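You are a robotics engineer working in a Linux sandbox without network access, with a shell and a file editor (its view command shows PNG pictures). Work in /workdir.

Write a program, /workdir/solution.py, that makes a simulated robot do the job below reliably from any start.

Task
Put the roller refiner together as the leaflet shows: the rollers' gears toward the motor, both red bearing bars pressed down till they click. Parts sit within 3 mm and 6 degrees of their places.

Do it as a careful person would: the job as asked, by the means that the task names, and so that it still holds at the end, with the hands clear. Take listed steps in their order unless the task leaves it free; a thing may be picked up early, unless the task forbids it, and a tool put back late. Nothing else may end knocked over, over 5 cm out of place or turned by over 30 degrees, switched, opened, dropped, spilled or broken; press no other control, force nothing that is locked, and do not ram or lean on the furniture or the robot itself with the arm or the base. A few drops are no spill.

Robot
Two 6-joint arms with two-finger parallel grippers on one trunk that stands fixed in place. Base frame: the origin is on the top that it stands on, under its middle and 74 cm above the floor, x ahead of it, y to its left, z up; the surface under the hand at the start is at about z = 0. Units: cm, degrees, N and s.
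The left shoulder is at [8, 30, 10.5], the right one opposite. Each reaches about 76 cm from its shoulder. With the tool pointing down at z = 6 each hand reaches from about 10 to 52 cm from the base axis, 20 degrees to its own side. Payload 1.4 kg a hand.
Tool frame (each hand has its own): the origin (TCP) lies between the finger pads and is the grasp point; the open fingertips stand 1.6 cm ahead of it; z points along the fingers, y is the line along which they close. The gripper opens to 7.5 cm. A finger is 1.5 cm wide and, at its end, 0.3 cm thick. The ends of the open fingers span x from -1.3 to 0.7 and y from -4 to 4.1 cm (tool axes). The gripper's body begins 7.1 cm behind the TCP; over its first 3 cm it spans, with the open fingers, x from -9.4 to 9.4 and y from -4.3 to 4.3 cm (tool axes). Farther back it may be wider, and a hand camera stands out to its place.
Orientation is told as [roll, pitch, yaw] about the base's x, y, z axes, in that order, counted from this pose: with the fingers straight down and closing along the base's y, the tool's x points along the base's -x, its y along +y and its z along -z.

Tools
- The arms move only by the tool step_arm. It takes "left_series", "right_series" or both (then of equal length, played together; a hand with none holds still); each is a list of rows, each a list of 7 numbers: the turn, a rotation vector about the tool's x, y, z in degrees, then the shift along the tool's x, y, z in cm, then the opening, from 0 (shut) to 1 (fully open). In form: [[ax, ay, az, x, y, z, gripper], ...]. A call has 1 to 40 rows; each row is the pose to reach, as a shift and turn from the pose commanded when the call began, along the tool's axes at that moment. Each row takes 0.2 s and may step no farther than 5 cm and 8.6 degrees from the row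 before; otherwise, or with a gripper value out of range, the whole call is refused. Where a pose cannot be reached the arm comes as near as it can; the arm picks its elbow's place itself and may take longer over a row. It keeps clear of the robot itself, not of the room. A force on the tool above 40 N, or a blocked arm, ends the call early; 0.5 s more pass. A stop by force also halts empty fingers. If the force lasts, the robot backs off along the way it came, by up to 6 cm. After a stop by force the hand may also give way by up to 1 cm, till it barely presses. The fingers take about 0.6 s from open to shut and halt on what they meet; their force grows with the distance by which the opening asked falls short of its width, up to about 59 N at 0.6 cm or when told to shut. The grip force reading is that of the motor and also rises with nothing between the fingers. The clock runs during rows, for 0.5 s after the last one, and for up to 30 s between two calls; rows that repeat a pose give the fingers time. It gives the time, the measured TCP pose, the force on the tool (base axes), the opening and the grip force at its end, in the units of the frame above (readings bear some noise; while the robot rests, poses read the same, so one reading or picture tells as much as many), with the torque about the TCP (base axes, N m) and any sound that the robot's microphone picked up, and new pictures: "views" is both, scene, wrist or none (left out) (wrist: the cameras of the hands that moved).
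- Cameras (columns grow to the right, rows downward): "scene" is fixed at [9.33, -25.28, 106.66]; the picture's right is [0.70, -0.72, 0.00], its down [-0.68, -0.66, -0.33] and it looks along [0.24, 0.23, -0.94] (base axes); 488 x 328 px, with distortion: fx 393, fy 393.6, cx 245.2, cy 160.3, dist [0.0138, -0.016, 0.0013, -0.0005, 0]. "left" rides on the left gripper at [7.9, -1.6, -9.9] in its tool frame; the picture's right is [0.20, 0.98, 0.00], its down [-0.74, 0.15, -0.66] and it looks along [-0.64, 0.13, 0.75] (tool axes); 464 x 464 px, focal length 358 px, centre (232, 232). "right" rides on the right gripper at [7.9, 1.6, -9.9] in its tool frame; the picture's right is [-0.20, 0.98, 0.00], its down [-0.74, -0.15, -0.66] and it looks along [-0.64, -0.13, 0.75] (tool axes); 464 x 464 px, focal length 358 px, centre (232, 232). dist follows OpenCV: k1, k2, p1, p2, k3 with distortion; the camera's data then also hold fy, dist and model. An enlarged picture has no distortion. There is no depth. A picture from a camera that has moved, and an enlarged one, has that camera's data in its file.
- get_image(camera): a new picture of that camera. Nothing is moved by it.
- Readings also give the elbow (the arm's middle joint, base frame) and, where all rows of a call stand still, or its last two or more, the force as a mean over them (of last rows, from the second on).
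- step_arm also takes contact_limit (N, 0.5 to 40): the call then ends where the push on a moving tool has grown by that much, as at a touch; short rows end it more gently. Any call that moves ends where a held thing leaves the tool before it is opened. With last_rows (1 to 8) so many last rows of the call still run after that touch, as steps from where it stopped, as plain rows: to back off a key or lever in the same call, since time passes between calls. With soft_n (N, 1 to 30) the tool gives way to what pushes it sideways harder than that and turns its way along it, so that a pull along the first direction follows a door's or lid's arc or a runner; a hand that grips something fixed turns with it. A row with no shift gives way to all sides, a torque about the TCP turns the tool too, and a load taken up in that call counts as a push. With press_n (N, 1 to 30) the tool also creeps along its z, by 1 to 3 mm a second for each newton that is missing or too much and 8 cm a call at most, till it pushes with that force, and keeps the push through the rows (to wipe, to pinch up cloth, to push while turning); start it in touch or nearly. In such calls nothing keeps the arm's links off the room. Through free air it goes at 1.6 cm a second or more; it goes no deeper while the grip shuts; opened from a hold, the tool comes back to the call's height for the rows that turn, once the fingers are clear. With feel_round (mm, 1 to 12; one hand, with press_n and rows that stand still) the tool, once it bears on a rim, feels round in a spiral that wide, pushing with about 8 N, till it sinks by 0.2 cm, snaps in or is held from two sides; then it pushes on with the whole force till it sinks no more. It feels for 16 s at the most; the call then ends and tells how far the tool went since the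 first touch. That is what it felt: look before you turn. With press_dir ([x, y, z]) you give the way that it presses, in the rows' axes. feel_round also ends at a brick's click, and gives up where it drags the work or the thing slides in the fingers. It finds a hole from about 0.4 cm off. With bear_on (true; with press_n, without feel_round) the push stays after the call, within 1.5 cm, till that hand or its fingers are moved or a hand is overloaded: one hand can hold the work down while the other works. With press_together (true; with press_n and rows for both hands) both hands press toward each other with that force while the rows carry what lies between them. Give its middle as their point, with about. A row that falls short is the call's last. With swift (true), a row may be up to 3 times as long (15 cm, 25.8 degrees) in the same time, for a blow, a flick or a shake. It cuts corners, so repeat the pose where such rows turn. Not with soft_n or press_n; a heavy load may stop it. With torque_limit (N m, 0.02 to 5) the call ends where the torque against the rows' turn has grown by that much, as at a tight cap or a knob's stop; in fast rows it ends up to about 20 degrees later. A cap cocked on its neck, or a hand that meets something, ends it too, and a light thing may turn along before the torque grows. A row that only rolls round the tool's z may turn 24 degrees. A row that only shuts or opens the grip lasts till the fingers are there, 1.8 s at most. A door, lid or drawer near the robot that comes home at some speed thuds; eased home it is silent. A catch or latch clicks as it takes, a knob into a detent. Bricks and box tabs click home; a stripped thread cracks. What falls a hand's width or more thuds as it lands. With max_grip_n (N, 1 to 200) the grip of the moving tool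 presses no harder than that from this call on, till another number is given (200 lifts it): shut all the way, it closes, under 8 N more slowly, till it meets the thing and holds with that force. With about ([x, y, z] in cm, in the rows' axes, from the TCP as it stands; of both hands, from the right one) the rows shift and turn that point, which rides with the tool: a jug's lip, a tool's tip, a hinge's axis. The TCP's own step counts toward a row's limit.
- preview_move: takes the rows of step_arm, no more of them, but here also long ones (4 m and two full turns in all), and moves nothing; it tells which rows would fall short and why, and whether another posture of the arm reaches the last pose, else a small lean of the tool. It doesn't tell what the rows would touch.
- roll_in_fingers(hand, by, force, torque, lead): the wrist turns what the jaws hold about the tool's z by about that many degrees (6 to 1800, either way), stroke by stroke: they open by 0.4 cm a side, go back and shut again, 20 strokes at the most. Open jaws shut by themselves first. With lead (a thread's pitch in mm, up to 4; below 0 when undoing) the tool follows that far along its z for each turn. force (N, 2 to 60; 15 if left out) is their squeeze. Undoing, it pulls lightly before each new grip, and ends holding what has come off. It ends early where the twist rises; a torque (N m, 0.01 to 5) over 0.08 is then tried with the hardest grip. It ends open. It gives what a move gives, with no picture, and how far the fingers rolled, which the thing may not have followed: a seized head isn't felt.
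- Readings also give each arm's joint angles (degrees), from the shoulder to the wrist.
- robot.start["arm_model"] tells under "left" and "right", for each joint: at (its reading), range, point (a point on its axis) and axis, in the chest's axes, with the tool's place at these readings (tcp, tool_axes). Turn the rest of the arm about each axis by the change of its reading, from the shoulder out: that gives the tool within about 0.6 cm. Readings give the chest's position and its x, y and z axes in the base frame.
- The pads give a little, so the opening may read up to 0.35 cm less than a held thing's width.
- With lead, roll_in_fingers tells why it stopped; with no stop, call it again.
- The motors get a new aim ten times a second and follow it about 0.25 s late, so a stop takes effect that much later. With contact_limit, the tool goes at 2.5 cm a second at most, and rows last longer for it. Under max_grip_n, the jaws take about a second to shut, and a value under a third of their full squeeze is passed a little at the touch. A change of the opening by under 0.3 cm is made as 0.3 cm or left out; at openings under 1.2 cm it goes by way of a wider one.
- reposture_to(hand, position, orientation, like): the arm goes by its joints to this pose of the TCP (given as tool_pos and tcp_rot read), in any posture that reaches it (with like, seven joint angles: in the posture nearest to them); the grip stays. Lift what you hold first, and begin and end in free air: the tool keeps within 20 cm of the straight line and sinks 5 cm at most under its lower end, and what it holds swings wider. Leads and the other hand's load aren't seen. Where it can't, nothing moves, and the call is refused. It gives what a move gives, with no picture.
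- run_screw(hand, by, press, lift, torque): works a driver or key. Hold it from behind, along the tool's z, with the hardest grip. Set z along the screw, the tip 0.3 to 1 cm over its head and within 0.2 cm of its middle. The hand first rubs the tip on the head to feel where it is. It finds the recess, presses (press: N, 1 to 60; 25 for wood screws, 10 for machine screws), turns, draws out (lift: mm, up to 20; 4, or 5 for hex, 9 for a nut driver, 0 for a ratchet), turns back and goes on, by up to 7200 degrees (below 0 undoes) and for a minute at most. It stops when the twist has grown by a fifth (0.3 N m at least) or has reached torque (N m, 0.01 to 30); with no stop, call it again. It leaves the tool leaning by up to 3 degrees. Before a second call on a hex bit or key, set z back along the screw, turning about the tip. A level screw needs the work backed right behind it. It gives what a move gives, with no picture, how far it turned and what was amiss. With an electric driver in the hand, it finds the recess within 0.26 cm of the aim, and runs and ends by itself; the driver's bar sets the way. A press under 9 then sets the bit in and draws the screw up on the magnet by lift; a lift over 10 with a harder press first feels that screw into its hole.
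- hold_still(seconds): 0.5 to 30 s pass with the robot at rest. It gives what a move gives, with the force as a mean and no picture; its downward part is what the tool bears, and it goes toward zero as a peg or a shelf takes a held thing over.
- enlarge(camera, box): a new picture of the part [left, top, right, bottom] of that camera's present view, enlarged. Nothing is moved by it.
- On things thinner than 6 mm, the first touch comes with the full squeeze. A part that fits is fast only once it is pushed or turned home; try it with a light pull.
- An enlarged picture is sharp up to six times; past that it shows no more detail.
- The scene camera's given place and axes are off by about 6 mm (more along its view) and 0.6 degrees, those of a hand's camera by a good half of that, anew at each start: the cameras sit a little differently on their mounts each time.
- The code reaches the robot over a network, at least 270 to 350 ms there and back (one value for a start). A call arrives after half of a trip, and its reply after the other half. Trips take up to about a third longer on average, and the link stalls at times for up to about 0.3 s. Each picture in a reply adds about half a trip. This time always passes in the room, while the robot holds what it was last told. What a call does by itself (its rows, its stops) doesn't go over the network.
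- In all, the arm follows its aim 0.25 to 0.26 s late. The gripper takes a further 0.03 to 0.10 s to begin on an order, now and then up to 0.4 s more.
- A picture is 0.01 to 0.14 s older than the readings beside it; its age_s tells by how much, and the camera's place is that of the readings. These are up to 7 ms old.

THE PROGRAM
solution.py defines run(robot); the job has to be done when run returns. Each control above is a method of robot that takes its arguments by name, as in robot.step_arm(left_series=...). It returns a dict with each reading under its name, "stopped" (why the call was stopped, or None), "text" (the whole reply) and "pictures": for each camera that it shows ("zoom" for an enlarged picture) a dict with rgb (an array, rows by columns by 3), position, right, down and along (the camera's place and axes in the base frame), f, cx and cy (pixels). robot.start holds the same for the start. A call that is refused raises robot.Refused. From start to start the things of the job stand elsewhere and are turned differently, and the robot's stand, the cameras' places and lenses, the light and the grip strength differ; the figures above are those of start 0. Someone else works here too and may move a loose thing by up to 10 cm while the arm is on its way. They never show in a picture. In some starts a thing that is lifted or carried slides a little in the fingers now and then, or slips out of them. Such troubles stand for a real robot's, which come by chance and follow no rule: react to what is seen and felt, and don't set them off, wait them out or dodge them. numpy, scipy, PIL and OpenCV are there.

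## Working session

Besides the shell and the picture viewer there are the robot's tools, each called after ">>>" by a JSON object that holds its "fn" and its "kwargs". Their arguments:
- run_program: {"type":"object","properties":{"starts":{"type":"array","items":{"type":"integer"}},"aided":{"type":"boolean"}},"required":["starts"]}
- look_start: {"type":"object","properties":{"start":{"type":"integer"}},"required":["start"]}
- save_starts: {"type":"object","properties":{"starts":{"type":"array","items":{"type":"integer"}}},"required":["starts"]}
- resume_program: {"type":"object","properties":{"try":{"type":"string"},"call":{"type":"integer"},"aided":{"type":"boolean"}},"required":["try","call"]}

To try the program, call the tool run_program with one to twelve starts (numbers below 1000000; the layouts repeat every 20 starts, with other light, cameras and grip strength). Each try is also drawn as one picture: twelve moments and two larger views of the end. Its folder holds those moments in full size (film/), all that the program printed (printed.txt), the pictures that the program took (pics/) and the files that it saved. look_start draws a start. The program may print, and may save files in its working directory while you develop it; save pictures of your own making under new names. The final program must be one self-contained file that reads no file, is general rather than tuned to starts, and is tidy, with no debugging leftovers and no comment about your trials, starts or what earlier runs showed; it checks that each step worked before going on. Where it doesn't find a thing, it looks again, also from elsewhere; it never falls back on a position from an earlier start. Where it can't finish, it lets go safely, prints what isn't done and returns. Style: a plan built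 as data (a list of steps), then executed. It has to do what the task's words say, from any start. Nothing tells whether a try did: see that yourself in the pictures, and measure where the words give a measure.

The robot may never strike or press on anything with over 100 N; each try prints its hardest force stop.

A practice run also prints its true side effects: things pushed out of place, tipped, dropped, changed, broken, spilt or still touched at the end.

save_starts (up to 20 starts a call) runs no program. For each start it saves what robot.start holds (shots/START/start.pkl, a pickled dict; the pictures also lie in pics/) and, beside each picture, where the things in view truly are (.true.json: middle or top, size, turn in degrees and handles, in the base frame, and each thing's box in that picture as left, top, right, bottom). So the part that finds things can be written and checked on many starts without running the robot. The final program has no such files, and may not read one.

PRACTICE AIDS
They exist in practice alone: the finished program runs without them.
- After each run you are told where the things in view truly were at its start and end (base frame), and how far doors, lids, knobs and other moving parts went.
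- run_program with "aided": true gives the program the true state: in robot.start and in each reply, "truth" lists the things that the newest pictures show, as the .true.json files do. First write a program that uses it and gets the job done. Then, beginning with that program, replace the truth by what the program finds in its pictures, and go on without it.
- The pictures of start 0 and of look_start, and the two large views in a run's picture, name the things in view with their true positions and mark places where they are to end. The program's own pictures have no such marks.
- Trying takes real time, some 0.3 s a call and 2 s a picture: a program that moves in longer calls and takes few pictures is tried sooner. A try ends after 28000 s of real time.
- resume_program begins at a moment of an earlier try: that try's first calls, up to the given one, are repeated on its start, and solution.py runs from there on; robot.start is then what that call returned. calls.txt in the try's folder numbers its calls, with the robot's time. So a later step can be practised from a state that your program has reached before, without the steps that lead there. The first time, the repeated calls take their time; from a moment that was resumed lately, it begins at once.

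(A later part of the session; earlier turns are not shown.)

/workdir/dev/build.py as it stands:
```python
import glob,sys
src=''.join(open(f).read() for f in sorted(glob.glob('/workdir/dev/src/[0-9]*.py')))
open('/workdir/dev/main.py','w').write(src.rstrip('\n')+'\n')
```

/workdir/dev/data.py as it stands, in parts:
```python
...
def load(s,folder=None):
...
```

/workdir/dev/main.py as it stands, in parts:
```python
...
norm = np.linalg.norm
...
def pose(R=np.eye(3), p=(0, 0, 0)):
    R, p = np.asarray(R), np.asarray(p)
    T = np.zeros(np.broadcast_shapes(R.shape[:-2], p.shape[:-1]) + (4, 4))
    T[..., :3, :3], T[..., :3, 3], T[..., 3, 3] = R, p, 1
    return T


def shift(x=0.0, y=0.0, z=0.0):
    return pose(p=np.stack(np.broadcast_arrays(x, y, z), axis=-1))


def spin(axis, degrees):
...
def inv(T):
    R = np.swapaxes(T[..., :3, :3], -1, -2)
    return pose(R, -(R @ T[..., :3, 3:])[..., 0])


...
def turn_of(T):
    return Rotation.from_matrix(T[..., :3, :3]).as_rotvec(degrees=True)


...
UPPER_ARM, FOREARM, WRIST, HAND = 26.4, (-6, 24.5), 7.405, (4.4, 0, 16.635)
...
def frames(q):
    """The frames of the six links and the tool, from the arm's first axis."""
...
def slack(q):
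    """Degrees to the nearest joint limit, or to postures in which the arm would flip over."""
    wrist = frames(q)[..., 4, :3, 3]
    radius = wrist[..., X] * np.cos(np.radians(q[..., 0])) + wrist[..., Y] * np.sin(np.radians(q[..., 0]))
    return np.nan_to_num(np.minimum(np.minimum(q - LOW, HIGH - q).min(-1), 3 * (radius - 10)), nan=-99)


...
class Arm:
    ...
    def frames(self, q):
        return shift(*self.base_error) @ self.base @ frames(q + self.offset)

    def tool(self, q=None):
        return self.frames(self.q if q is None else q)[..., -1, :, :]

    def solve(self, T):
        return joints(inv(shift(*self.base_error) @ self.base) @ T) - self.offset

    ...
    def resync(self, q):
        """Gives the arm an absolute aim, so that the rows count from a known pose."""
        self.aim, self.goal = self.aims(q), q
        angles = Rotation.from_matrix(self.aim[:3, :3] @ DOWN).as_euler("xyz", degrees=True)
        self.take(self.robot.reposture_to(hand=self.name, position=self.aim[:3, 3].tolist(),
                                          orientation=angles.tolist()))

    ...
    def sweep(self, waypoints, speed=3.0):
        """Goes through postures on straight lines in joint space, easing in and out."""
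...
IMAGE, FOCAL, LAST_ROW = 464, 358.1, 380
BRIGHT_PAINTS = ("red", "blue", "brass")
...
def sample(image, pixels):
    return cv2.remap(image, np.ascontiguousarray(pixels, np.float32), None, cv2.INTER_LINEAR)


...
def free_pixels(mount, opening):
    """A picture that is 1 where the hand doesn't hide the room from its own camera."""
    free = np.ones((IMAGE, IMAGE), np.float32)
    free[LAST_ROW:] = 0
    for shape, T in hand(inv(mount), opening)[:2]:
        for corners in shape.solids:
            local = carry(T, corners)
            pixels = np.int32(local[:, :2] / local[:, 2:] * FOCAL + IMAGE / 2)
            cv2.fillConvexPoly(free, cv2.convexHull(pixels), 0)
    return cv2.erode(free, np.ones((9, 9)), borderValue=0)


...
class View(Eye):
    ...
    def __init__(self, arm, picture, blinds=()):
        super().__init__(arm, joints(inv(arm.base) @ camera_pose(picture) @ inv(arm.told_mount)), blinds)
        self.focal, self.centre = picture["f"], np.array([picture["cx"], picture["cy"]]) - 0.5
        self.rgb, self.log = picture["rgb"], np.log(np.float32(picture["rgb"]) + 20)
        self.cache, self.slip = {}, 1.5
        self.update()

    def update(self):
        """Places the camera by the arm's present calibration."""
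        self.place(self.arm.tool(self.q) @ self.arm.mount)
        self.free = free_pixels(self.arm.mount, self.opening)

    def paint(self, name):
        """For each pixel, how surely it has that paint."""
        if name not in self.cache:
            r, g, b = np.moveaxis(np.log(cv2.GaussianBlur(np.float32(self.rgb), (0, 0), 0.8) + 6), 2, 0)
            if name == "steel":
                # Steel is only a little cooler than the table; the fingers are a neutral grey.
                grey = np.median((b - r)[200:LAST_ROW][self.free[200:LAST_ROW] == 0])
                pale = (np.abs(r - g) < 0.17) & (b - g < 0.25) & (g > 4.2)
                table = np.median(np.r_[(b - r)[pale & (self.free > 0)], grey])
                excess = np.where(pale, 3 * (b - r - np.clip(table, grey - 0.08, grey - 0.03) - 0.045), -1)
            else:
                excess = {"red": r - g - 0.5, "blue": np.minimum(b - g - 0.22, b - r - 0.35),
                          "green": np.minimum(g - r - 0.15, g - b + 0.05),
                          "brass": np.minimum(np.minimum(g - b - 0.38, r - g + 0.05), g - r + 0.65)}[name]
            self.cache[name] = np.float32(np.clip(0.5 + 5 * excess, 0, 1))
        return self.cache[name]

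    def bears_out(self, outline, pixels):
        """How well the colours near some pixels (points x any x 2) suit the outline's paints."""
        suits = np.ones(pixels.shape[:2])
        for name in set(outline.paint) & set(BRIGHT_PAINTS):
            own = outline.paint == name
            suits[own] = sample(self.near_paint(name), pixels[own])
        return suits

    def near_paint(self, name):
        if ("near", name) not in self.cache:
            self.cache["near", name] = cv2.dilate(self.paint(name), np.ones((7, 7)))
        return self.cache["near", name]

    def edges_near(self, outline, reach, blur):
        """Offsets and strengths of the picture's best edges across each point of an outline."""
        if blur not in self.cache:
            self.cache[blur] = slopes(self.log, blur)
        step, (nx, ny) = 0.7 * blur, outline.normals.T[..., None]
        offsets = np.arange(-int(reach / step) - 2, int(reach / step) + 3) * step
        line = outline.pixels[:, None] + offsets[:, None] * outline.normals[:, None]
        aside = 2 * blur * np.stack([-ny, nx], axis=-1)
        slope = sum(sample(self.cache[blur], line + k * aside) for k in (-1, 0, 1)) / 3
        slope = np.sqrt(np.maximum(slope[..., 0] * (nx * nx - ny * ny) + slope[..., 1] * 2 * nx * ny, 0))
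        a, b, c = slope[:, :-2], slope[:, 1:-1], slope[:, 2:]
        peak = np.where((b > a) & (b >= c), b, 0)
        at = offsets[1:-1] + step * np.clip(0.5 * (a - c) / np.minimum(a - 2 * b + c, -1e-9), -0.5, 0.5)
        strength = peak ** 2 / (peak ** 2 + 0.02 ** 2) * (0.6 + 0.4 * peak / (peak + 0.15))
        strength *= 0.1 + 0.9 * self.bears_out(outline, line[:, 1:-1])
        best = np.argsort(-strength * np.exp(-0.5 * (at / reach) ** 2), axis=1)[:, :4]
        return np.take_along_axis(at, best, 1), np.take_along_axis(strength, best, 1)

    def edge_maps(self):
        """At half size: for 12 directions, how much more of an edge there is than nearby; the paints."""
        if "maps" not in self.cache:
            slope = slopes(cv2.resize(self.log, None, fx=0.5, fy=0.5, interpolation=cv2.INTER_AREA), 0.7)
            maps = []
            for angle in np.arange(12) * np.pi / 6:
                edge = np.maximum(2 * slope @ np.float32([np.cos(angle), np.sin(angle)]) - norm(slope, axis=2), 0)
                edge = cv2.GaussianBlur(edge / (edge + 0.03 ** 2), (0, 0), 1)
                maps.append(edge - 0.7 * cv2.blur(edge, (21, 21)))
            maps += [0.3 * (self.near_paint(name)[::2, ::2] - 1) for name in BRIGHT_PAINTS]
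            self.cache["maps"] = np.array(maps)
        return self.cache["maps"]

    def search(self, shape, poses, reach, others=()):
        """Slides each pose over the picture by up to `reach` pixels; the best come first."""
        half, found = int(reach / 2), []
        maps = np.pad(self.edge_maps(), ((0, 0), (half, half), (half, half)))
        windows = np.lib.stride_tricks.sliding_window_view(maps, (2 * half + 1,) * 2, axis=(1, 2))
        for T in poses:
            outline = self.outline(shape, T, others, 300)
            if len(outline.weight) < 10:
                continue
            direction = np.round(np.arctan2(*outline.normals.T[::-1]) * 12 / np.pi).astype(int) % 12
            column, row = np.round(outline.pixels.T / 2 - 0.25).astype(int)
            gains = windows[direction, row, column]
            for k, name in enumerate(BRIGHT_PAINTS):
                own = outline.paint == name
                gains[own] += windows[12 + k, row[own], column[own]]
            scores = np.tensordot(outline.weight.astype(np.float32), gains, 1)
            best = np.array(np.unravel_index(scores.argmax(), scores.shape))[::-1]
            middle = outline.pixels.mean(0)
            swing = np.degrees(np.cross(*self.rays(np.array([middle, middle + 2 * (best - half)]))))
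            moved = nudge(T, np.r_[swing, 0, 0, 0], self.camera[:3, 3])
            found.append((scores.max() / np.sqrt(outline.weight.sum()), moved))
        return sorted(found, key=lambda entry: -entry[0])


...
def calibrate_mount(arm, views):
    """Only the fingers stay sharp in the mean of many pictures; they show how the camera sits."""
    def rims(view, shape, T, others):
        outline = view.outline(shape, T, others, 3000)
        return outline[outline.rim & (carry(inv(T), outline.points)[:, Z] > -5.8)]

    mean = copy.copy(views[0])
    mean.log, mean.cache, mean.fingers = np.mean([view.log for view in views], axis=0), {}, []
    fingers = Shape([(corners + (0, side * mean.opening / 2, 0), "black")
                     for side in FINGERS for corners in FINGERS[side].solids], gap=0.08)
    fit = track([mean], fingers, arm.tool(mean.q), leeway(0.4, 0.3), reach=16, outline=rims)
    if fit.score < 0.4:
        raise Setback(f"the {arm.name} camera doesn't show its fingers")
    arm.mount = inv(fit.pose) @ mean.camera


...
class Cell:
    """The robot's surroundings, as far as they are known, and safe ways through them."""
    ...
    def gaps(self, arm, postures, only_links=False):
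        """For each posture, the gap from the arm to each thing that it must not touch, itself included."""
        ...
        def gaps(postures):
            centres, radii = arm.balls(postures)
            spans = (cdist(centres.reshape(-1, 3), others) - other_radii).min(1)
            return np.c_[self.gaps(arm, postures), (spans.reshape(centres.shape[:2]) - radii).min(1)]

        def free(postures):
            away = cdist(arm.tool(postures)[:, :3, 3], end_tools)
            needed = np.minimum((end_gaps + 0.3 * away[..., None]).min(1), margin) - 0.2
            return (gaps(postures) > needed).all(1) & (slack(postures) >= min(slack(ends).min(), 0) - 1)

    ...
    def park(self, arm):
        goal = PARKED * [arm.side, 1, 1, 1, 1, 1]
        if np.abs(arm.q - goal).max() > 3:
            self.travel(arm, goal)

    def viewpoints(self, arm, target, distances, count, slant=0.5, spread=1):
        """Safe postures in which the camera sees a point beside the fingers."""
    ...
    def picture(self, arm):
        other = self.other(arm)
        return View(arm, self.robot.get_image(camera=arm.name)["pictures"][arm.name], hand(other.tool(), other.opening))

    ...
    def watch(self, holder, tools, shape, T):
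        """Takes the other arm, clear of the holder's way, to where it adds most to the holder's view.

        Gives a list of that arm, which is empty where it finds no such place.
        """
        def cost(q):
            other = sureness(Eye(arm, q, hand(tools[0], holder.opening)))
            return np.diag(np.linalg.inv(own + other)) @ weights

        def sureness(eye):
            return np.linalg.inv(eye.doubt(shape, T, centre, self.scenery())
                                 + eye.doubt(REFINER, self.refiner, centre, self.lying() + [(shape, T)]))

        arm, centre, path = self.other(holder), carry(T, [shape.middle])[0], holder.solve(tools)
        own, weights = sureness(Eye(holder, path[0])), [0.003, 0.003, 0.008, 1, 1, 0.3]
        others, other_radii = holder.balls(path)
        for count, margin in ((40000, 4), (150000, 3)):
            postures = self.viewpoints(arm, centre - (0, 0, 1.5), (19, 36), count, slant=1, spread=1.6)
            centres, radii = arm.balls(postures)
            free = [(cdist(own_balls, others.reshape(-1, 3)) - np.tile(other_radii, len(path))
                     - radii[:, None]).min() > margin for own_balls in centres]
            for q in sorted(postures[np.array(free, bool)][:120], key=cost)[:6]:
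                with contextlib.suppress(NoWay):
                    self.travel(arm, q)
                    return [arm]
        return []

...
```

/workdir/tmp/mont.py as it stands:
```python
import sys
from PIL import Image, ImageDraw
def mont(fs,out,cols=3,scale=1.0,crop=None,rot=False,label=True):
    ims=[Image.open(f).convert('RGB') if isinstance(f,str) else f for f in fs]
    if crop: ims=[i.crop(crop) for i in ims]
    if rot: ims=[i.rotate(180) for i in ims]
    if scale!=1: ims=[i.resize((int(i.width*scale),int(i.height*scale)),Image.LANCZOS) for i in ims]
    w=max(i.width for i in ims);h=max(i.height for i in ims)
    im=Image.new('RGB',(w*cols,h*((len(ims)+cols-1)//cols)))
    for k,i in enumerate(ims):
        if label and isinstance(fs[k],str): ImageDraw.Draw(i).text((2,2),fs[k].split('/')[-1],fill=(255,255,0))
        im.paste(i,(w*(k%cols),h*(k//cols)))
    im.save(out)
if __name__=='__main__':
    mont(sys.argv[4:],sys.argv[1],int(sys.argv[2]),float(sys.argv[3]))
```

View /workdir/tmp/m0.png

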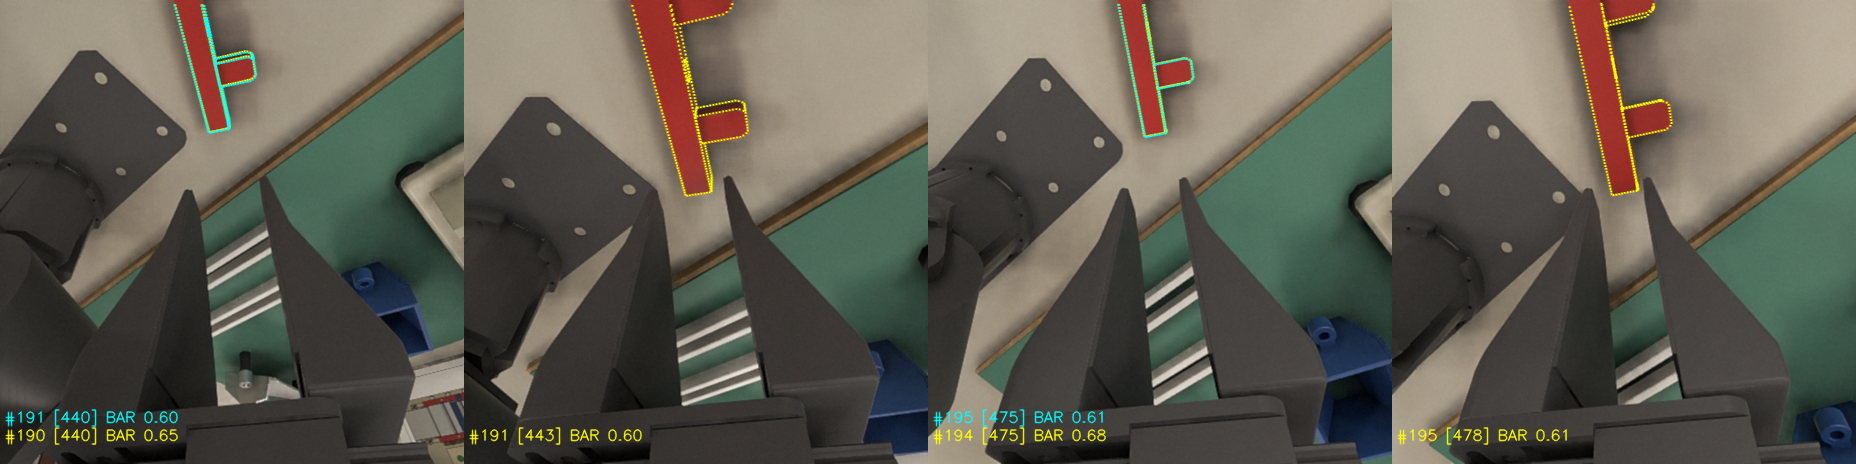

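View /workdir/runs/022_start135/film/10_1175s.png

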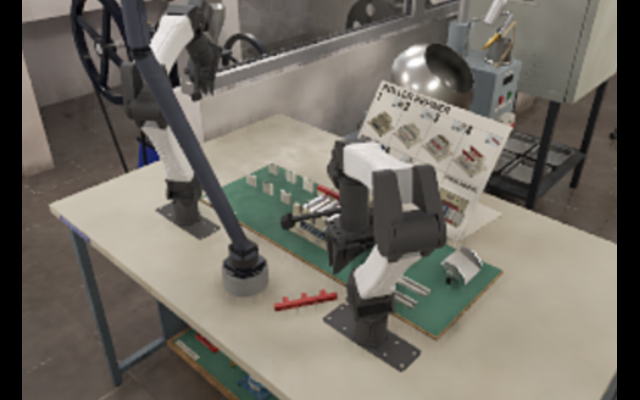

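```bash
cd /workdir; cp -r dev/src dev/src_ctx6; python3 - <<'E'
import re
def sub(f,a,b,n=1):
    p='dev/src/'+f;s=open(p).read();assert s.count(a)>=1,(f,a);open(p,'w').write(s.replace(a,b) if n==0 else s.replace(a,b,n))
sub('30_arm.py','''    wrist = frames(q)[..., 4, :3, 3]
    radius = wrist[..., X] * np.cos(np.radians(q[..., 0])) + wrist[..., Y] * np.sin(np.radians(q[..., 0]))
''','''    pitch = np.radians(np.cumsum(q[..., 1:4], axis=-1))
    radius = 2 + np.sin(pitch) @ (UPPER_ARM, FOREARM[1], WRIST) + FOREARM[0] * np.cos(pitch[..., 1])
''')
sub('40_vision.py','''    free = np.ones((IMAGE, IMAGE), np.float32)
''','''    free = np.ones((IMAGE, IMAGE), np.uint8)
''')
sub('40_vision.py','''        self.rgb, self.log = picture["rgb"], np.log(np.float32(picture["rgb"]) + 20)
        self.cache, self.slip = {}, 1.5
        self.update()
''','''        self.rgb, self.slip = picture["rgb"], 1.5
        self.update()

    @property
    def log(self):
        return np.log(np.float32(self.rgb) + 20)
''')
s=open('dev/src/40_vision.py').read()
a=s.index('    def paint(self, name):');b=s.index('    def bears_out(')
s=s[:a]+'''    def paint(self, name):
        """For each pixel, how surely it has that paint."""
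        r, g, b = np.moveaxis(np.log(cv2.GaussianBlur(np.float32(self.rgb), (0, 0), 0.8) + 6), 2, 0)
        if name == "steel":
            # Steel is only a little cooler than the table; the fingers are a neutral grey.
            grey = np.median((b - r)[200:LAST_ROW][self.free[200:LAST_ROW] == 0])
            pale = (np.abs(r - g) < 0.17) & (b - g < 0.25) & (g > 4.2)
            table = np.median(np.r_[(b - r)[pale & (self.free > 0)], grey])
            excess = np.where(pale, 3 * (b - r - np.clip(table, grey - 0.08, grey - 0.03) - 0.045), -1)
        elif name == "red":
            excess = r - g - 0.5
        elif name == "blue":
            excess = np.minimum(b - g - 0.22, b - r - 0.35)
        elif name == "green":
            excess = np.minimum(g - r - 0.15, g - b + 0.05)
        else:
            excess = np.minimum(np.minimum(g - b - 0.38, r - g + 0.05), g - r + 0.65)
        return np.float32(np.clip(0.5 + 5 * excess, 0, 1))

    @functools.lru_cache(16)
    def near_paint(self, name):
        return cv2.dilate(self.paint(name), np.ones((7, 7)))

    @functools.lru_cache(12)
    def slopes(self, blur):
        return slopes(self.log, blur)

'''+s[b:]
a=s.index('    def near_paint(self, name):\n        if');b=s.index('    def edges_near(')
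s=s[:a]+s[b:]
s=s.replace('''        if blur not in self.cache:
            self.cache[blur] = slopes(self.log, blur)
''','').replace('sample(self.cache[blur],','sample(self.slopes(blur),')
a=s.index('    def edge_maps(self):');b=s.index('    def search(')
s=s[:a]+'''    @functools.lru_cache(4)
    def edge_maps(self):
        """At half size: for 12 directions, how much more of an edge there is than nearby; the paints."""
        slope = slopes(cv2.resize(self.log, None, fx=0.5, fy=0.5, interpolation=cv2.INTER_AREA), 0.7)
        maps = []
        for angle in np.arange(12) * np.pi / 6:
            edge = np.maximum(2 * slope @ np.float32([np.cos(angle), np.sin(angle)]) - norm(slope, axis=2), 0)
            edge = cv2.GaussianBlur(edge / (edge + 0.03 ** 2), (0, 0), 1)
            maps.append(edge - 0.7 * cv2.blur(edge, (21, 21)))
        return np.array(maps + [0.3 * (self.near_paint(name)[::2, ::2] - 1) for name in BRIGHT_PAINTS])

'''+s[b:]
open('dev/src/40_vision.py','w').write(s)
sub('50_calibration.py','''    mean.log, mean.cache, mean.fingers = np.mean([view.log for view in views], axis=0), {}, []
''','''    mean.rgb, mean.fingers = np.exp(sum(view.log for view in views) / len(views)) - 20, []
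''')
sub('60_cell.py','for count, margin in ((40000, 4), (150000, 3)):\n            postures = self.viewpoints(arm, centre - (0, 0, 1.5), (19, 36), count,','for margin in (4, 3.5, 3, 3, 3):\n            postures = self.viewpoints(arm, centre - (0, 0, 1.5), (19, 36), 40000,')
E
cat dev/data.py; cat tmp/t17.py; ./py - <<'E'
import main as m,numpy as np
q=np.random.uniform(m.LOW,m.HIGH,(1000,6))
w=m.frames(q)[...,4,:3,3];r=w[:,0]*np.cos(np.radians(q[:,0]))+w[:,1]*np.sin(np.radians(q[:,0]))
old=np.minimum(np.minimum(q-m.LOW,m.HIGH-q).min(-1),3*(r-10));print(np.abs(old-m.slack(q)).max(),m.slack(q[0]))
E
```

```text
import sys,glob,pickle,time;sys.path[:0]=['/workdir/dev','/workdir/tmp']
import main as m,numpy as np,cv2,wrap
from mont import mont,Image
np.set_printoptions(precision=2,suppress=True,linewidth=200)
RUN={int(f.split('start')[1]):f for f in glob.glob('/workdir/runs/01[123]_start*')}
def load(s,folder=None):
    r=wrap.Replay(folder or RUN[s]);c=m.Cell(r);V=[];truth={}
    for n,k,rep in r.log:
        if isinstance(rep,tuple):continue
        if 'left_tool_pos' in rep:
            for a in c.arms:a.take(rep)
        for t in rep.get('truth',[]):truth[t['name'],tuple(t['centre'])]=t
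        if n=='get_image':V.append(m.View(c.arms[k['camera']=='right'],rep['pictures'][k['camera']]))
    n=r.data.get('n',0)
    return c,V[:n],V[n:],list(truth.values())
def draw(v,items,others=(),scale=2,crop=None):
    im=cv2.resize(v.rgb,None,fx=scale,fy=scale,interpolation=cv2.INTER_CUBIC);allp=[]
    for i,(sh,T) in enumerate(items):
        o=v.outline(sh,T,[x for x in list(others)+list(items) if x[1] is not T],3000);allp.append(o.pixels)
        for p in (o.pixels+.5)*scale-.5:cv2.circle(im,tuple((p*16).round().astype(int)),8,[(255,255,0),(0,255,255),(255,0,255)][i%3],-1,cv2.LINE_AA,4)
    im=Image.fromarray(im)
    if crop:
        c=(allp[0].mean(0) if len(allp[0]) else np.array([232,232]))*scale;im=im.crop((c[0]-crop,c[1]-crop,c[0]+crop,c[1]+crop))
    return im
def sheet(ims,cols=4,scale=1):mont(ims,'/workdir/tmp/m0.png',cols,scale)
def loadc(s):
    c,V,C,truth=load(s);T,A=pickle.load(open('/workdir/tmp/calib.pkl','rb'))[s];c.refiner=T
    for a,x in zip(c.arms,A):a.offset,a.base_error,a.mount=x
    for v in V+C:v.update()
    return c,V,C,truth
from data import *
import itertools
K=[('refiner roller',m.ROLLER)]*3+[('bearing bar',m.BAR)]*2+[('feed hopper',m.HOPPER),('drip pan',m.PAN),('take-off chute',m.CHUTE)]
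for s in map(int,sys.argv[1:]):
    c,V,C,truth=loadc(s);V=V+C;known=[];t=time.time();line=f'{s}:';out=[]
    fixed=[(m.REFINER,c.refiner),(m.BOARD,c.refiner),(m.MOUNTS,np.eye(4)),(m.POLE,np.eye(4))]
    for name,k in K:
        tc=np.array([x['centre'] for x in truth if x['name']==name])
        G=m.grid((0,c.refiner[0,3]+22),(-70,48),.5,4 if k is m.ROLLER else 1.8);best=m.Fit(None);line+=' | '+k.name
        for p in itertools.islice(m.patches(k,V,G,known+fixed[2:]),8):
            f=m.recognise(k,p,V,fixed+known)
            e=m.norm(m.carry(f.pose,[k.shape.middle])[0]-tc,axis=1).min()
            line+=f' {f.score:.2f}/{f.worth:.0f}'+(f'(!{e:.1f})' if e>.9 else '')
            best=max(best,f,key=lambda f:f.worth)
            if best.worth>10:break
        known.append((k.shape,best.pose));out.append((name,best.pose))
    print(line,round(time.time()-t),flush=True)
    pickle.dump(out,open(f'tmp/parts{s}.pkl','wb'))
4.618527782440651e-14 2.860448283572069
```

```bash
cd /workdir; cp solution.py dev/solution_dev.py; cat > solution.py <<'E'
import sys;sys.path.insert(0,'/workdir/dev')
import main as m,numpy as np,pickle,os,time
def run(robot):
    seed=int(os.getcwd().split('start')[-1]);rng=np.random.default_rng(seed)
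    c=m.Cell(robot);a=c.arms[1];a.jaws=2.5
    a.resync(a.solve(m.shift(z=2)@a.tool()));c.park(c.arms[0])
    a.sweep([np.array([10,-10,100,75,0,0.])]);out=[];t=time.time()
    while len(out)<350 and time.time()-t<420:
        p=rng.uniform((-6,-34,1.5),(24,4,5))
        lean=abs(rng.normal()*25);az=rng.uniform(0,360)
        T=m.shift(*p)@m.spin(2,az)@m.spin(1,lean)@m.spin(2,rng.uniform(0,360))@m.pose(m.DOWN)
        hs=np.linspace(12,0,13);P=m.shift(z=hs)@T;Q=a.solve(P)
        if m.slack(Q).min()<1:continue
        g=c.gaps(a,Q)[:,[0,1,-1]].min()
        if g>4.5 or g<-3:continue
        way=np.vstack([np.linspace(a.goal,Q[0],12)[1:-1],Q])
        S=m.inv(a.aim)@a.base@m.frames(way)[:,-1]
        try:r=robot.preview_move(right_series=np.c_[m.turn_of(S),S[:,:3,3],np.full(len(S),1/3)].tolist())
        except robot.Refused as e:r={'text':'REFUSED '+str(e)}
        out.append((way,r['text']))
        if len(out)<7:print(r.keys(),r['text'])
    pickle.dump(out,open('prev.pkl','wb'));print(len(out),time.time()-t)
E
./py -c "import main"
```

```text
(no output)
```

>>> {"fn": "run_program", "kwargs": {"starts": [1,2,3,4], "aided": true}}

```text
start 1: the program ran to its end; ended at 158 s after 353 calls; force stops 0; side effects: none; picture: runs/023_start1/film.png
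truly, at the start (base frame, cm): drip pan middle [21.1, 12.7, 1.4], turned -92.0 degrees; refiner roller middle [42.6, 6.0, 4.0], turned -90.0 degrees; refiner roller middle [42.6, 13.0, 4.0], turned -90.0 degrees; refiner roller middle [42.6, 20.0, 4.0], turned -90.0 degrees; feed hopper middle [54.4, -29.5, 2.2], turned 0.0 degrees; take-off chute middle [45.3, -50.6, 1.6], turned -37.0 degrees; bearing bar middle [32.5, -36.5, 2.4], turned -90.0 degrees; bearing bar middle [21.5, -43.1, 1.2], turned -126.0 degrees; roller refiner middle [38.1, -12.1, 6.2], turned -90.0 degrees; roller kit board middle [37.5, -12.5, 2.2], turned -90.0 degrees
truly, at the end (base frame, cm): drip pan middle [21.1, 12.7, 1.4], turned -92.0 degrees; refiner roller middle [42.6, 20.0, 4.0], turned -90.0 degrees; feed hopper middle [54.4, -29.5, 2.2], turned 0.0 degrees; take-off chute middle [45.3, -50.6, 1.6], turned -37.0 degrees; bearing bar middle [32.5, -36.5, 2.4], turned -90.0 degrees; bearing bar middle [21.5, -43.1, 1.2], turned -126.0 degrees; roller refiner middle [38.1, -12.1, 6.2], turned -90.0 degrees; roller kit board middle [37.5, -12.5, 2.2], turned -90.0 degrees; refiner leaflet middle [68.3, -16.0, 13.3], turned -91.0 degrees
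dict_keys(['stopped', 'text', 'every row is in reach', 'truth', 'pictures']) every row is in reach
dict_keys(['stopped', 'text', 'every row is in reach', 'truth', 'pictures']) every row is in reach
dict_keys(['stopped', 'text', 'every row is in reach', 'truth', 'pictures']) every row is in reach
dict_keys(['stopped', 'text', 'right hand would fall short', 'truth', 'pictures']) right hand would fall short: row 11, 12, 13, 14, 15, 16, 17, 18, 19, 20, 21, 22, 23 (row 11: joint 4, 6 at its end (1 is at the shoulder); short by 0.9 cm and 118.0 degrees; another posture of the arm reaches the last pose)
dict_keys(['stopped', 'text', 'right hand would fall short', 'truth', 'pictures']) right hand would fall short: row 23 (row 23: the arm would meet the robot's body; short by 1.0 cm and 0.0 degrees; no clear posture reaches the last pose from here; it does with the tool turned by [-5.0, 14.0, 0.0] degrees about the base axes)
dict_keys(['stopped', 'text', 'every row is in reach', 'truth', 'pictures']) every row is in reach
350 158.7133069038391

start 2: the program ran to its end; ended at 123 s after 353 calls; force stops 0; side effects: none; picture: runs/023_start2/film.png
truly, at the start (base frame, cm): drip pan middle [19.3, 10.0, 1.7], turned -136.0 degrees; refiner roller middle [37.6, 6.0, 4.0], turned -90.0 degrees; refiner roller middle [37.6, 13.0, 4.0], turned -90.0 degrees; refiner roller middle [37.6, 20.0, 4.0], turned -90.0 degrees; feed hopper middle [36.1, -33.5, 3.0], turned 16.0 degrees; take-off chute middle [46.1, -48.7, 1.6], turned -31.0 degrees; bearing bar middle [31.6, -50.2, 1.6], turned 27.0 degrees; bearing bar middle [18.5, -39.8, 1.5], turned -78.0 degrees; roller refiner middle [33.1, -12.1, 6.2], turned -90.0 degrees; refiner leaflet middle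 [60.3, -7.8, 13.3], turned -89.0 degrees; roller kit board middle [32.5, -12.5, 2.2], turned -90.0 degrees
truly, at the end (base frame, cm): drip pan middle [19.3, 10.0, 1.7], turned -136.0 degrees; refiner roller middle [37.6, 6.0, 4.0], turned -90.0 degrees; refiner roller middle [37.6, 13.0, 4.0], turned -90.0 degrees; refiner roller middle [37.6, 20.0, 4.0], turned -90.0 degrees; feed hopper middle [36.1, -33.5, 3.0], turned 16.0 degrees; take-off chute middle [46.1, -48.7, 1.6], turned -31.0 degrees; bearing bar middle [31.6, -50.2, 1.6], turned 27.0 degrees; bearing bar middle [18.5, -39.8, 1.5], turned -78.0 degrees; roller refiner middle [33.1, -12.1, 6.2], turned -90.0 degrees; roller kit board middle [32.5, -12.5, 2.2], turned -90.0 degrees; refiner leaflet middle [60.3, -7.8, 13.3], turned -89.0 degrees
dict_keys(['stopped', 'text', 'every row is in reach', 'truth', 'pictures']) every row is in reach
dict_keys(['stopped', 'text', 'every row is in reach', 'truth', 'pictures']) every row is in reach
dict_keys(['stopped', 'text', 'every row is in reach', 'truth', 'pictures']) every row is in reach
dict_keys(['stopped', 'text', 'every row is in reach', 'truth', 'pictures']) every row is in reach
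dict_keys(['stopped', 'text', 'every row is in reach', 'truth', 'pictures']) every row is in reach
dict_keys(['stopped', 'text', 'every row is in reach', 'truth', 'pictures']) every row is in reach
350 141.99842524528503

start 3: the program ran to its end; ended at 117 s after 353 calls; force stops 0; side effects: none; picture: runs/023_start3/film.png
truly, at the start (base frame, cm): drip pan middle [20.2, 18.4, 1.5], turned -25.0 degrees; refiner roller middle [42.6, 16.0, 4.0], turned -90.0 degrees; refiner roller middle [42.6, 23.0, 4.0], turned -90.0 degrees; refiner roller middle [42.6, 30.0, 4.0], turned -90.0 degrees; feed hopper middle [42.3, -23.6, 3.0], turned -26.0 degrees; take-off chute middle [46.2, -37.6, 2.6], turned -75.0 degrees; bearing bar middle [34.7, -34.2, 1.5], turned -117.0 degrees; bearing bar middle [15.2, -10.9, 0.6], turned -97.0 degrees; roller refiner middle [38.1, -2.1, 6.2], turned -90.0 degrees; roller kit board middle [37.5, -2.5, 2.2], turned -90.0 degrees; refiner leaflet middle [66.7, -9.5, 13.3], turned -97.0 degrees
truly, at the end (base frame, cm): drip pan middle [20.2, 18.4, 1.5], turned -25.0 degrees; refiner roller middle [42.6, 16.0, 4.0], turned -90.0 degrees; refiner roller middle [42.6, 23.0, 4.0], turned -90.0 degrees; refiner roller middle [42.6, 30.0, 4.0], turned -90.0 degrees; feed hopper middle [42.3, -23.6, 3.0], turned -26.0 degrees; take-off chute middle [46.2, -37.6, 2.6], turned -75.0 degrees; bearing bar middle [34.7, -34.2, 1.5], turned -117.0 degrees; bearing bar middle [15.2, -10.9, 0.6], turned -97.0 degrees; roller refiner middle [38.1, -2.1, 6.2], turned -90.0 degrees; roller kit board middle [37.5, -2.5, 2.2], turned -90.0 degrees; refiner leaflet middle [66.7, -9.5, 13.3], turned -97.0 degrees
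dict_keys(['stopped', 'text', 'right hand would fall short', 'truth', 'pictures']) right hand would fall short: row 22, 23 (row 22: the arm would meet the robot's body; short by 1.1 cm and 0.0 degrees; no clear posture reaches the last pose from here)
dict_keys(['stopped', 'text', 'every row is in reach', 'truth', 'pictures']) every row is in reach
dict_keys(['stopped', 'text', 'every row is in reach', 'truth', 'pictures']) every row is in reach
dict_keys(['stopped', 'text', 'every row is in reach', 'truth', 'pictures']) every row is in reach
dict_keys(['stopped', 'text', 'right hand would fall short', 'truth', 'pictures']) right hand would fall short: row 19, 20, 21, 22, 23 (row 19: the arm would meet the robot's body; short by 0.9 cm and 0.0 degrees; no clear posture reaches the last pose from here)
dict_keys(['stopped', 'text', 'every row is in reach', 'truth', 'pictures']) every row is in reach
350 147.0371515750885

start 4: the program ran to its end; ended at 147 s after 353 calls; force stops 0; side effects: none; picture: runs/023_start4/film.png
truly, at the start (base frame, cm): drip pan middle [21.5, 21.8, 1.4], turned 98.0 degrees; refiner roller middle [42.6, 16.0, 4.0], turned -90.0 degrees; refiner roller middle [42.6, 23.0, 4.0], turned -90.0 degrees; refiner roller middle [42.6, 30.0, 4.0], turned -90.0 degrees; feed hopper middle [47.0, -21.4, 3.0], turned 16.0 degrees; take-off chute middle [41.2, -36.6, 2.7], turned -56.0 degrees; bearing bar middle [32.5, -26.5, 2.4], turned -90.0 degrees; bearing bar middle [22.6, -26.0, 1.2], turned 101.0 degrees; roller refiner middle [38.1, -2.1, 6.2], turned -90.0 degrees; roller kit board middle [37.5, -2.5, 2.2], turned -90.0 degrees; refiner leaflet middle [68.0, -8.2, 13.3], turned -88.0 degrees
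truly, at the end (base frame, cm): drip pan middle [21.5, 21.8, 1.4], turned 98.0 degrees; refiner roller middle [42.6, 16.0, 4.0], turned -90.0 degrees; refiner roller middle [42.6, 23.0, 4.0], turned -90.0 degrees; refiner roller middle [42.6, 30.0, 4.0], turned -90.0 degrees; feed hopper middle [47.0, -21.4, 3.0], turned 16.0 degrees; take-off chute middle [41.2, -36.6, 2.7], turned -56.0 degrees; bearing bar middle [32.5, -26.5, 2.4], turned -90.0 degrees; bearing bar middle [22.6, -26.0, 1.2], turned 101.0 degrees; roller refiner middle [38.1, -2.1, 6.2], turned -90.0 degrees; roller kit board middle [37.5, -2.5, 2.2], turned -90.0 degrees; refiner leaflet middle [68.0, -8.2, 13.3], turned -88.0 degrees
dict_keys(['stopped', 'text', 'every row is in reach', 'truth', 'pictures']) every row is in reach
dict_keys(['stopped', 'text', 'every row is in reach', 'truth', 'pictures']) every row is in reach
dict_keys(['stopped', 'text', 'every row is in reach', 'truth', 'pictures']) every row is in reach
dict_keys(['stopped', 'text', 'every row is in reach', 'truth', 'pictures']) every row is in reach
dict_keys(['stopped', 'text', 'every row is in reach', 'truth', 'pictures']) every row is in reach
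dict_keys(['stopped', 'text', 'every row is in reach', 'truth', 'pictures']) every row is in reach
350 151.70861649513245
```

```bash
cd /workdir; cat > tmp/u1.py <<'E'
from data import *
import re,collections
D=[x for f in sorted(glob.glob('runs/023*/prev.pkl')) for x in pickle.load(open(f,'rb'))]
why=collections.Counter();B=[];F=[];J=[]
for way,t in D:
    g=re.search(r'\(row (\d+): ([^;]*);\s*short by ([\d.]+) cm and ([\d.]+)',t)
    if not g:why[t[:40]]+=1;F.append(way[10:]);continue
    k=int(g[1])-1;why[re.sub(r'\d','',g[2])+(' early' if k<11 else '')]+=1
    if k>=11:
        F.append(way[10:k])
        if 'body' in g[2]:B.append((way[k-1],way[k],float(g[3]),t))
        else:J.append((way[k],t))
print(why);F=np.vstack(F);pickle.dump((B,F),open('tmp/selfc.pkl','wb'))
for q,t in J[:25]:print(q,t[t.index('(row'):][:110])
c,V,C,truth=load(1);a=c.arms[1]
for q0,q,s,t in B[:60]:
    print(q,a.tool(q)[:3,3],s,c.gaps(a,q[None])[0,[0,1,-1]])
E
./py tmp/u1.py
```

```text
Counter({'every row is in reach': 984, "the arm would meet the robot's body": 229, "the arm would meet the robot's body early": 135, 'joint  at its end ( is at the shoulder) early': 41, 'joint ,  at its end ( is at the shoulder) early': 11})
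[ 85.17  13.81 113.91  50.74   3.09  20.03] [ 7.74 -2.18  1.7 ] 1.0 [ 9.35  7.4  -2.61]
[88.38 13.87 91.63 70.63 -3.3  28.88] [ 3.81  1.38 11.27] 0.5 [10.87  5.   -1.47]
[130.59 -33.51 145.34  46.01  -3.03 -27.06] [ -4.77 -15.7    5.15] 1.3 [3.04 0.27 5.12]
[ 97.49 -16.44 135.48  51.15  -0.16 114.19] [-1.25 -6.01  5.81] 0.6 [10.36  4.2  -2.78]
[107.12 -11.72 133.15  60.8  -11.67  47.03] [ -5.17 -15.88   5.78] 1.0 [ 6.21  3.29 -2.8 ]
[ 72.06  -2.86 129.69  34.42   0.66  77.4 ] [11.56  0.49  3.86] 0.7 [17.58  5.19 -2.87]
[ 13.51 -15.49 142.93  42.16 -39.99 -11.29] [ 20.72 -16.15   4.67] 0.8 [ 3.1   1.17 12.83]
[ 95.48  -8.23 136.91  57.46  19.41 -13.55] [ 11.1  -15.04   3.83] 0.8 [ 0.15  0.48 -2.39]
[ 85.83   0.42 128.72  23.85  -1.54   4.28] [7.55 1.95 2.69] 0.9 [12.74  3.51 -2.33]
[113.64 -12.81 122.15  72.99  25.76  70.77] [  1.65 -11.36   9.68] 0.8 [ 7.51  5.85 -1.62]
[ 54.35 -21.63 133.26  63.05  -7.6   -6.28] [ 13.41 -16.71   7.33] 0.4 [-0.88  0.39  6.64]
[124.08 -13.25 136.63  57.32   1.21 -17.65] [ -1.13 -16.44   3.78] 0.9 [ 0.26 -0.12  2.25]
[ 64.75 -38.88 151.51  61.81 -15.94  76.55] [  3.05 -15.91   4.94] 0.7 [4.79 0.27 5.46]
[  3.79 -16.44 136.31  58.64   8.91 -11.12] [ 21.26 -32.41   5.01] 1.3 [-0.43 -0.79 19.04]
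[ 91.96   2.52 121.6   38.35  15.42 -92.22] [13.51  3.95  6.91] 0.5 [19.24  4.14 -2.3 ]
[ 83.16 -22.04 136.33  58.93 -13.92 -25.61] [  5.74 -14.07   6.05] 0.4 [ 0.57 -0.29  3.21]
[105.74 -19.22 135.91  56.83  -3.06  -4.76] [  1.09 -14.5    5.41] 1.1 [ 0.11 -0.48 -1.35]
[112.46 -15.33 134.59  53.41  -0.81  34.73] [ -3.72 -13.67   4.95] 1.0 [ 4.38  3.94 -0.67]
[ 84.66  -8.97 130.1   26.39  35.38  78.91] [15.23  3.13  8.79] 0.5 [19.39  4.61 -2.79]
[ 88.31 -18.06 124.34  46.82  36.13  76.97] [13.19 -1.5  13.2 ] 1.2 [15.32  5.18 -2.21]
[ 61.29   5.21 130.84  40.41 -42.82  37.39] [ 5.57 -3.16  5.34] 0.4 [ 8.21  4.82 -0.9 ]
[ 88.02  15.13 102.49  56.17  -3.76  -2.93] [6.22 1.62 5.59] 1.1 [11.19  4.53 -2.57]
[133.49 -28.02 141.8   51.99   4.63   9.16] [ -4.64 -17.85   5.04] 1.0 [ 0.26 -1.97  4.34]
[-22.11 -32.34 145.25  45.48  -9.54   6.8 ] [ 23.41 -33.54   5.13] 0.5 [ 1.8  -1.47 16.01]
[ 90.66  -0.23 116.42  62.81  -1.31 -42.86] [ 8.34 -6.25  7.31] 0.7 [ 8.82  5.47 -2.48]
[ 26.33 -29.95 137.42  57.6  -23.09 -27.17] [ 18.5  -18.6    8.03] 0.9 [ 0.81 -1.    9.92]
[ 74.48  -1.38 134.87  37.4  -66.55   6.47] [-3.25 -5.53 10.29] 1.2 [ 5.24  5.88 -2.52]
[ 55.19 -28.48 141.93  52.89  -0.43   7.18] [ 14.41 -16.72   5.07] 1.2 [-0.07 -2.21  6.25]
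[ 91.16  16.46 102.42  60.62   0.78 -67.24] [9.63 2.42 5.25] 1.2 [17.73  7.24 -4.28]
[107.39 -15.39 131.76  58.63  10.81 -23.98] [  5.38 -11.7    6.78] 0.6 [ 2.32  2.3  -2.62]
[ 78.5  -29.94 140.44  60.5   -3.62 -28.89] [  9.81 -16.65   5.97] 1.2 [ 0.1  -1.14  5.45]
[ 89.86  -4.37 127.7   55.94   1.59  -4.2 ] [  6.83 -10.33   4.3 ] 0.6 [ 2.8   3.92 -1.9 ]
[105.91 -16.2  140.67  56.39   2.94   9.99] [  2.38 -16.96   2.94] 0.4 [-0.94 -2.09 -0.78]
[ 82.74 -22.48 145.69  49.32 -53.14 -64.25] [ -2.76 -12.28   5.87] 0.5 [8.62 2.45 0.71]
[  8.21 -36.23 151.39  56.68   0.64 -38.4 ] [ 17.42 -31.3    2.56] 0.7 [ 1.76 -0.14 15.73]
[-29.36 -36.46 145.33  68.14 -10.72  34.49] [ 16.59 -29.6    6.04] 1.2 [ 0.22 -0.23 13.86]
[82.32 15.78 99.25 68.68 12.28 52.26] [10.1  -0.63  6.8 ] 1.0 [13.7   4.5  -2.55]
[ 89.38   0.75 108.85  52.24 -11.31 -17.08] [ 4.34  0.93 10.25] 0.8 [10.39  4.67 -4.29]
[ 92.27  -3.23 119.    62.76   1.29 -86.89] [ 9.75 -4.27  7.67] 1.1 [12.33  5.66 -2.95]
[ 98.11 -26.07 141.76  65.78  29.   -17.11] [ 13.65 -18.48   7.79] 0.5 [-1.38  1.4   1.74]
[ 88.09 -17.33 120.91  48.17  34.2   74.94] [12.82 -0.71 14.49] 1.2 [15.9   5.12 -2.5 ]
[ 26.96 -20.29 139.63  55.44   2.01 -23.64] [ 20.71 -25.15   4.25] 1.1 [ 0.87 -0.04 12.53]
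[126.69 -40.15 147.95  52.9  -22.03 -44.2 ] [ -5.74 -19.93   5.23] 1.1 [3.74 0.3  6.24]
[ 90.22 -26.33 137.88  68.09   0.23  40.11] [  3.19 -17.94   6.67] 0.8 [1.7  1.12 2.73]
[ 75.91  -4.04 128.77  35.4  -30.76 -19.78] [ 5.67 -1.63  5.28] 0.9 [ 9.55  4.18 -2.  ]
[130.55 -28.45 139.87  69.06   4.96 -25.84] [  1.87 -20.03   6.57] 1.1 [-1.48  1.09  5.41]
[ 97.06 -17.67 134.77  62.72 -10.23  -9.05] [  1.99 -16.13   5.92] 1.3 [-1.3 -0.5 -1.5]
[128.64  -8.94 134.92  57.77   6.06   0.55] [ -2.21 -16.99   3.43] 0.4 [0.3  0.38 2.18]
[ 70.27 -30.27 146.79  54.31  -1.39 -34.58] [ 12.55 -17.94   3.37] 0.4 [ 1.84 -0.28  3.76]
[ 80.3   11.21 100.24  74.41 -11.88  99.3 ] [ 3.57  1.37 10.28] 1.2 [14.4   6.09 -1.04]
[ 96.82 -37.78 147.46  61.39  13.32  71.65] [  4.18 -16.77   4.29] 0.9 [4.86 0.98 4.55]
[ -7.54 -32.09 135.    62.15  -9.81  -7.44] [ 21.31 -29.73   9.03] 1.1 [-1.18  0.28 19.  ]
[114.96 -14.56 128.05  63.81  -2.16 -13.39] [ -0.85 -14.35   7.55] 1.0 [0.67 1.41 0.28]
[ 97.7  -20.08 135.19  45.83  -3.77 -60.9 ] [ 5.56 -6.28  6.71] 1.0 [11.34  4.89 -3.49]
[88.8  14.43 91.28 69.74 -5.66 21.76] [ 3.4   1.66 11.16] 0.7 [10.38  4.87 -1.18]
[106.8  -37.72 147.53  65.55  -0.25  56.67] [ -0.61 -21.07   4.58] 0.9 [ 3.31 -0.82  4.11]
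[-38.84 -30.58 147.8   68.74 -26.73  27.74] [ 17.3  -27.14   6.54] 0.8 [-0.19 -0.82 13.41]
[ -0.8  -25.93 134.15  65.05 -20.46 -23.86] [ 20.43 -26.06   8.36] 0.6 [-1.02  0.31 15.62]
[ 69.32 -23.49 137.28  55.52  48.27  15.77] [ 22.43 -19.37  10.5 ] 0.8 [ 0.67 -0.24  5.2 ]
[122.89 -27.43 139.58  67.52   0.52 -40.56] [  2.24 -18.64   6.22] 0.6 [1.63 1.03 3.38]
```

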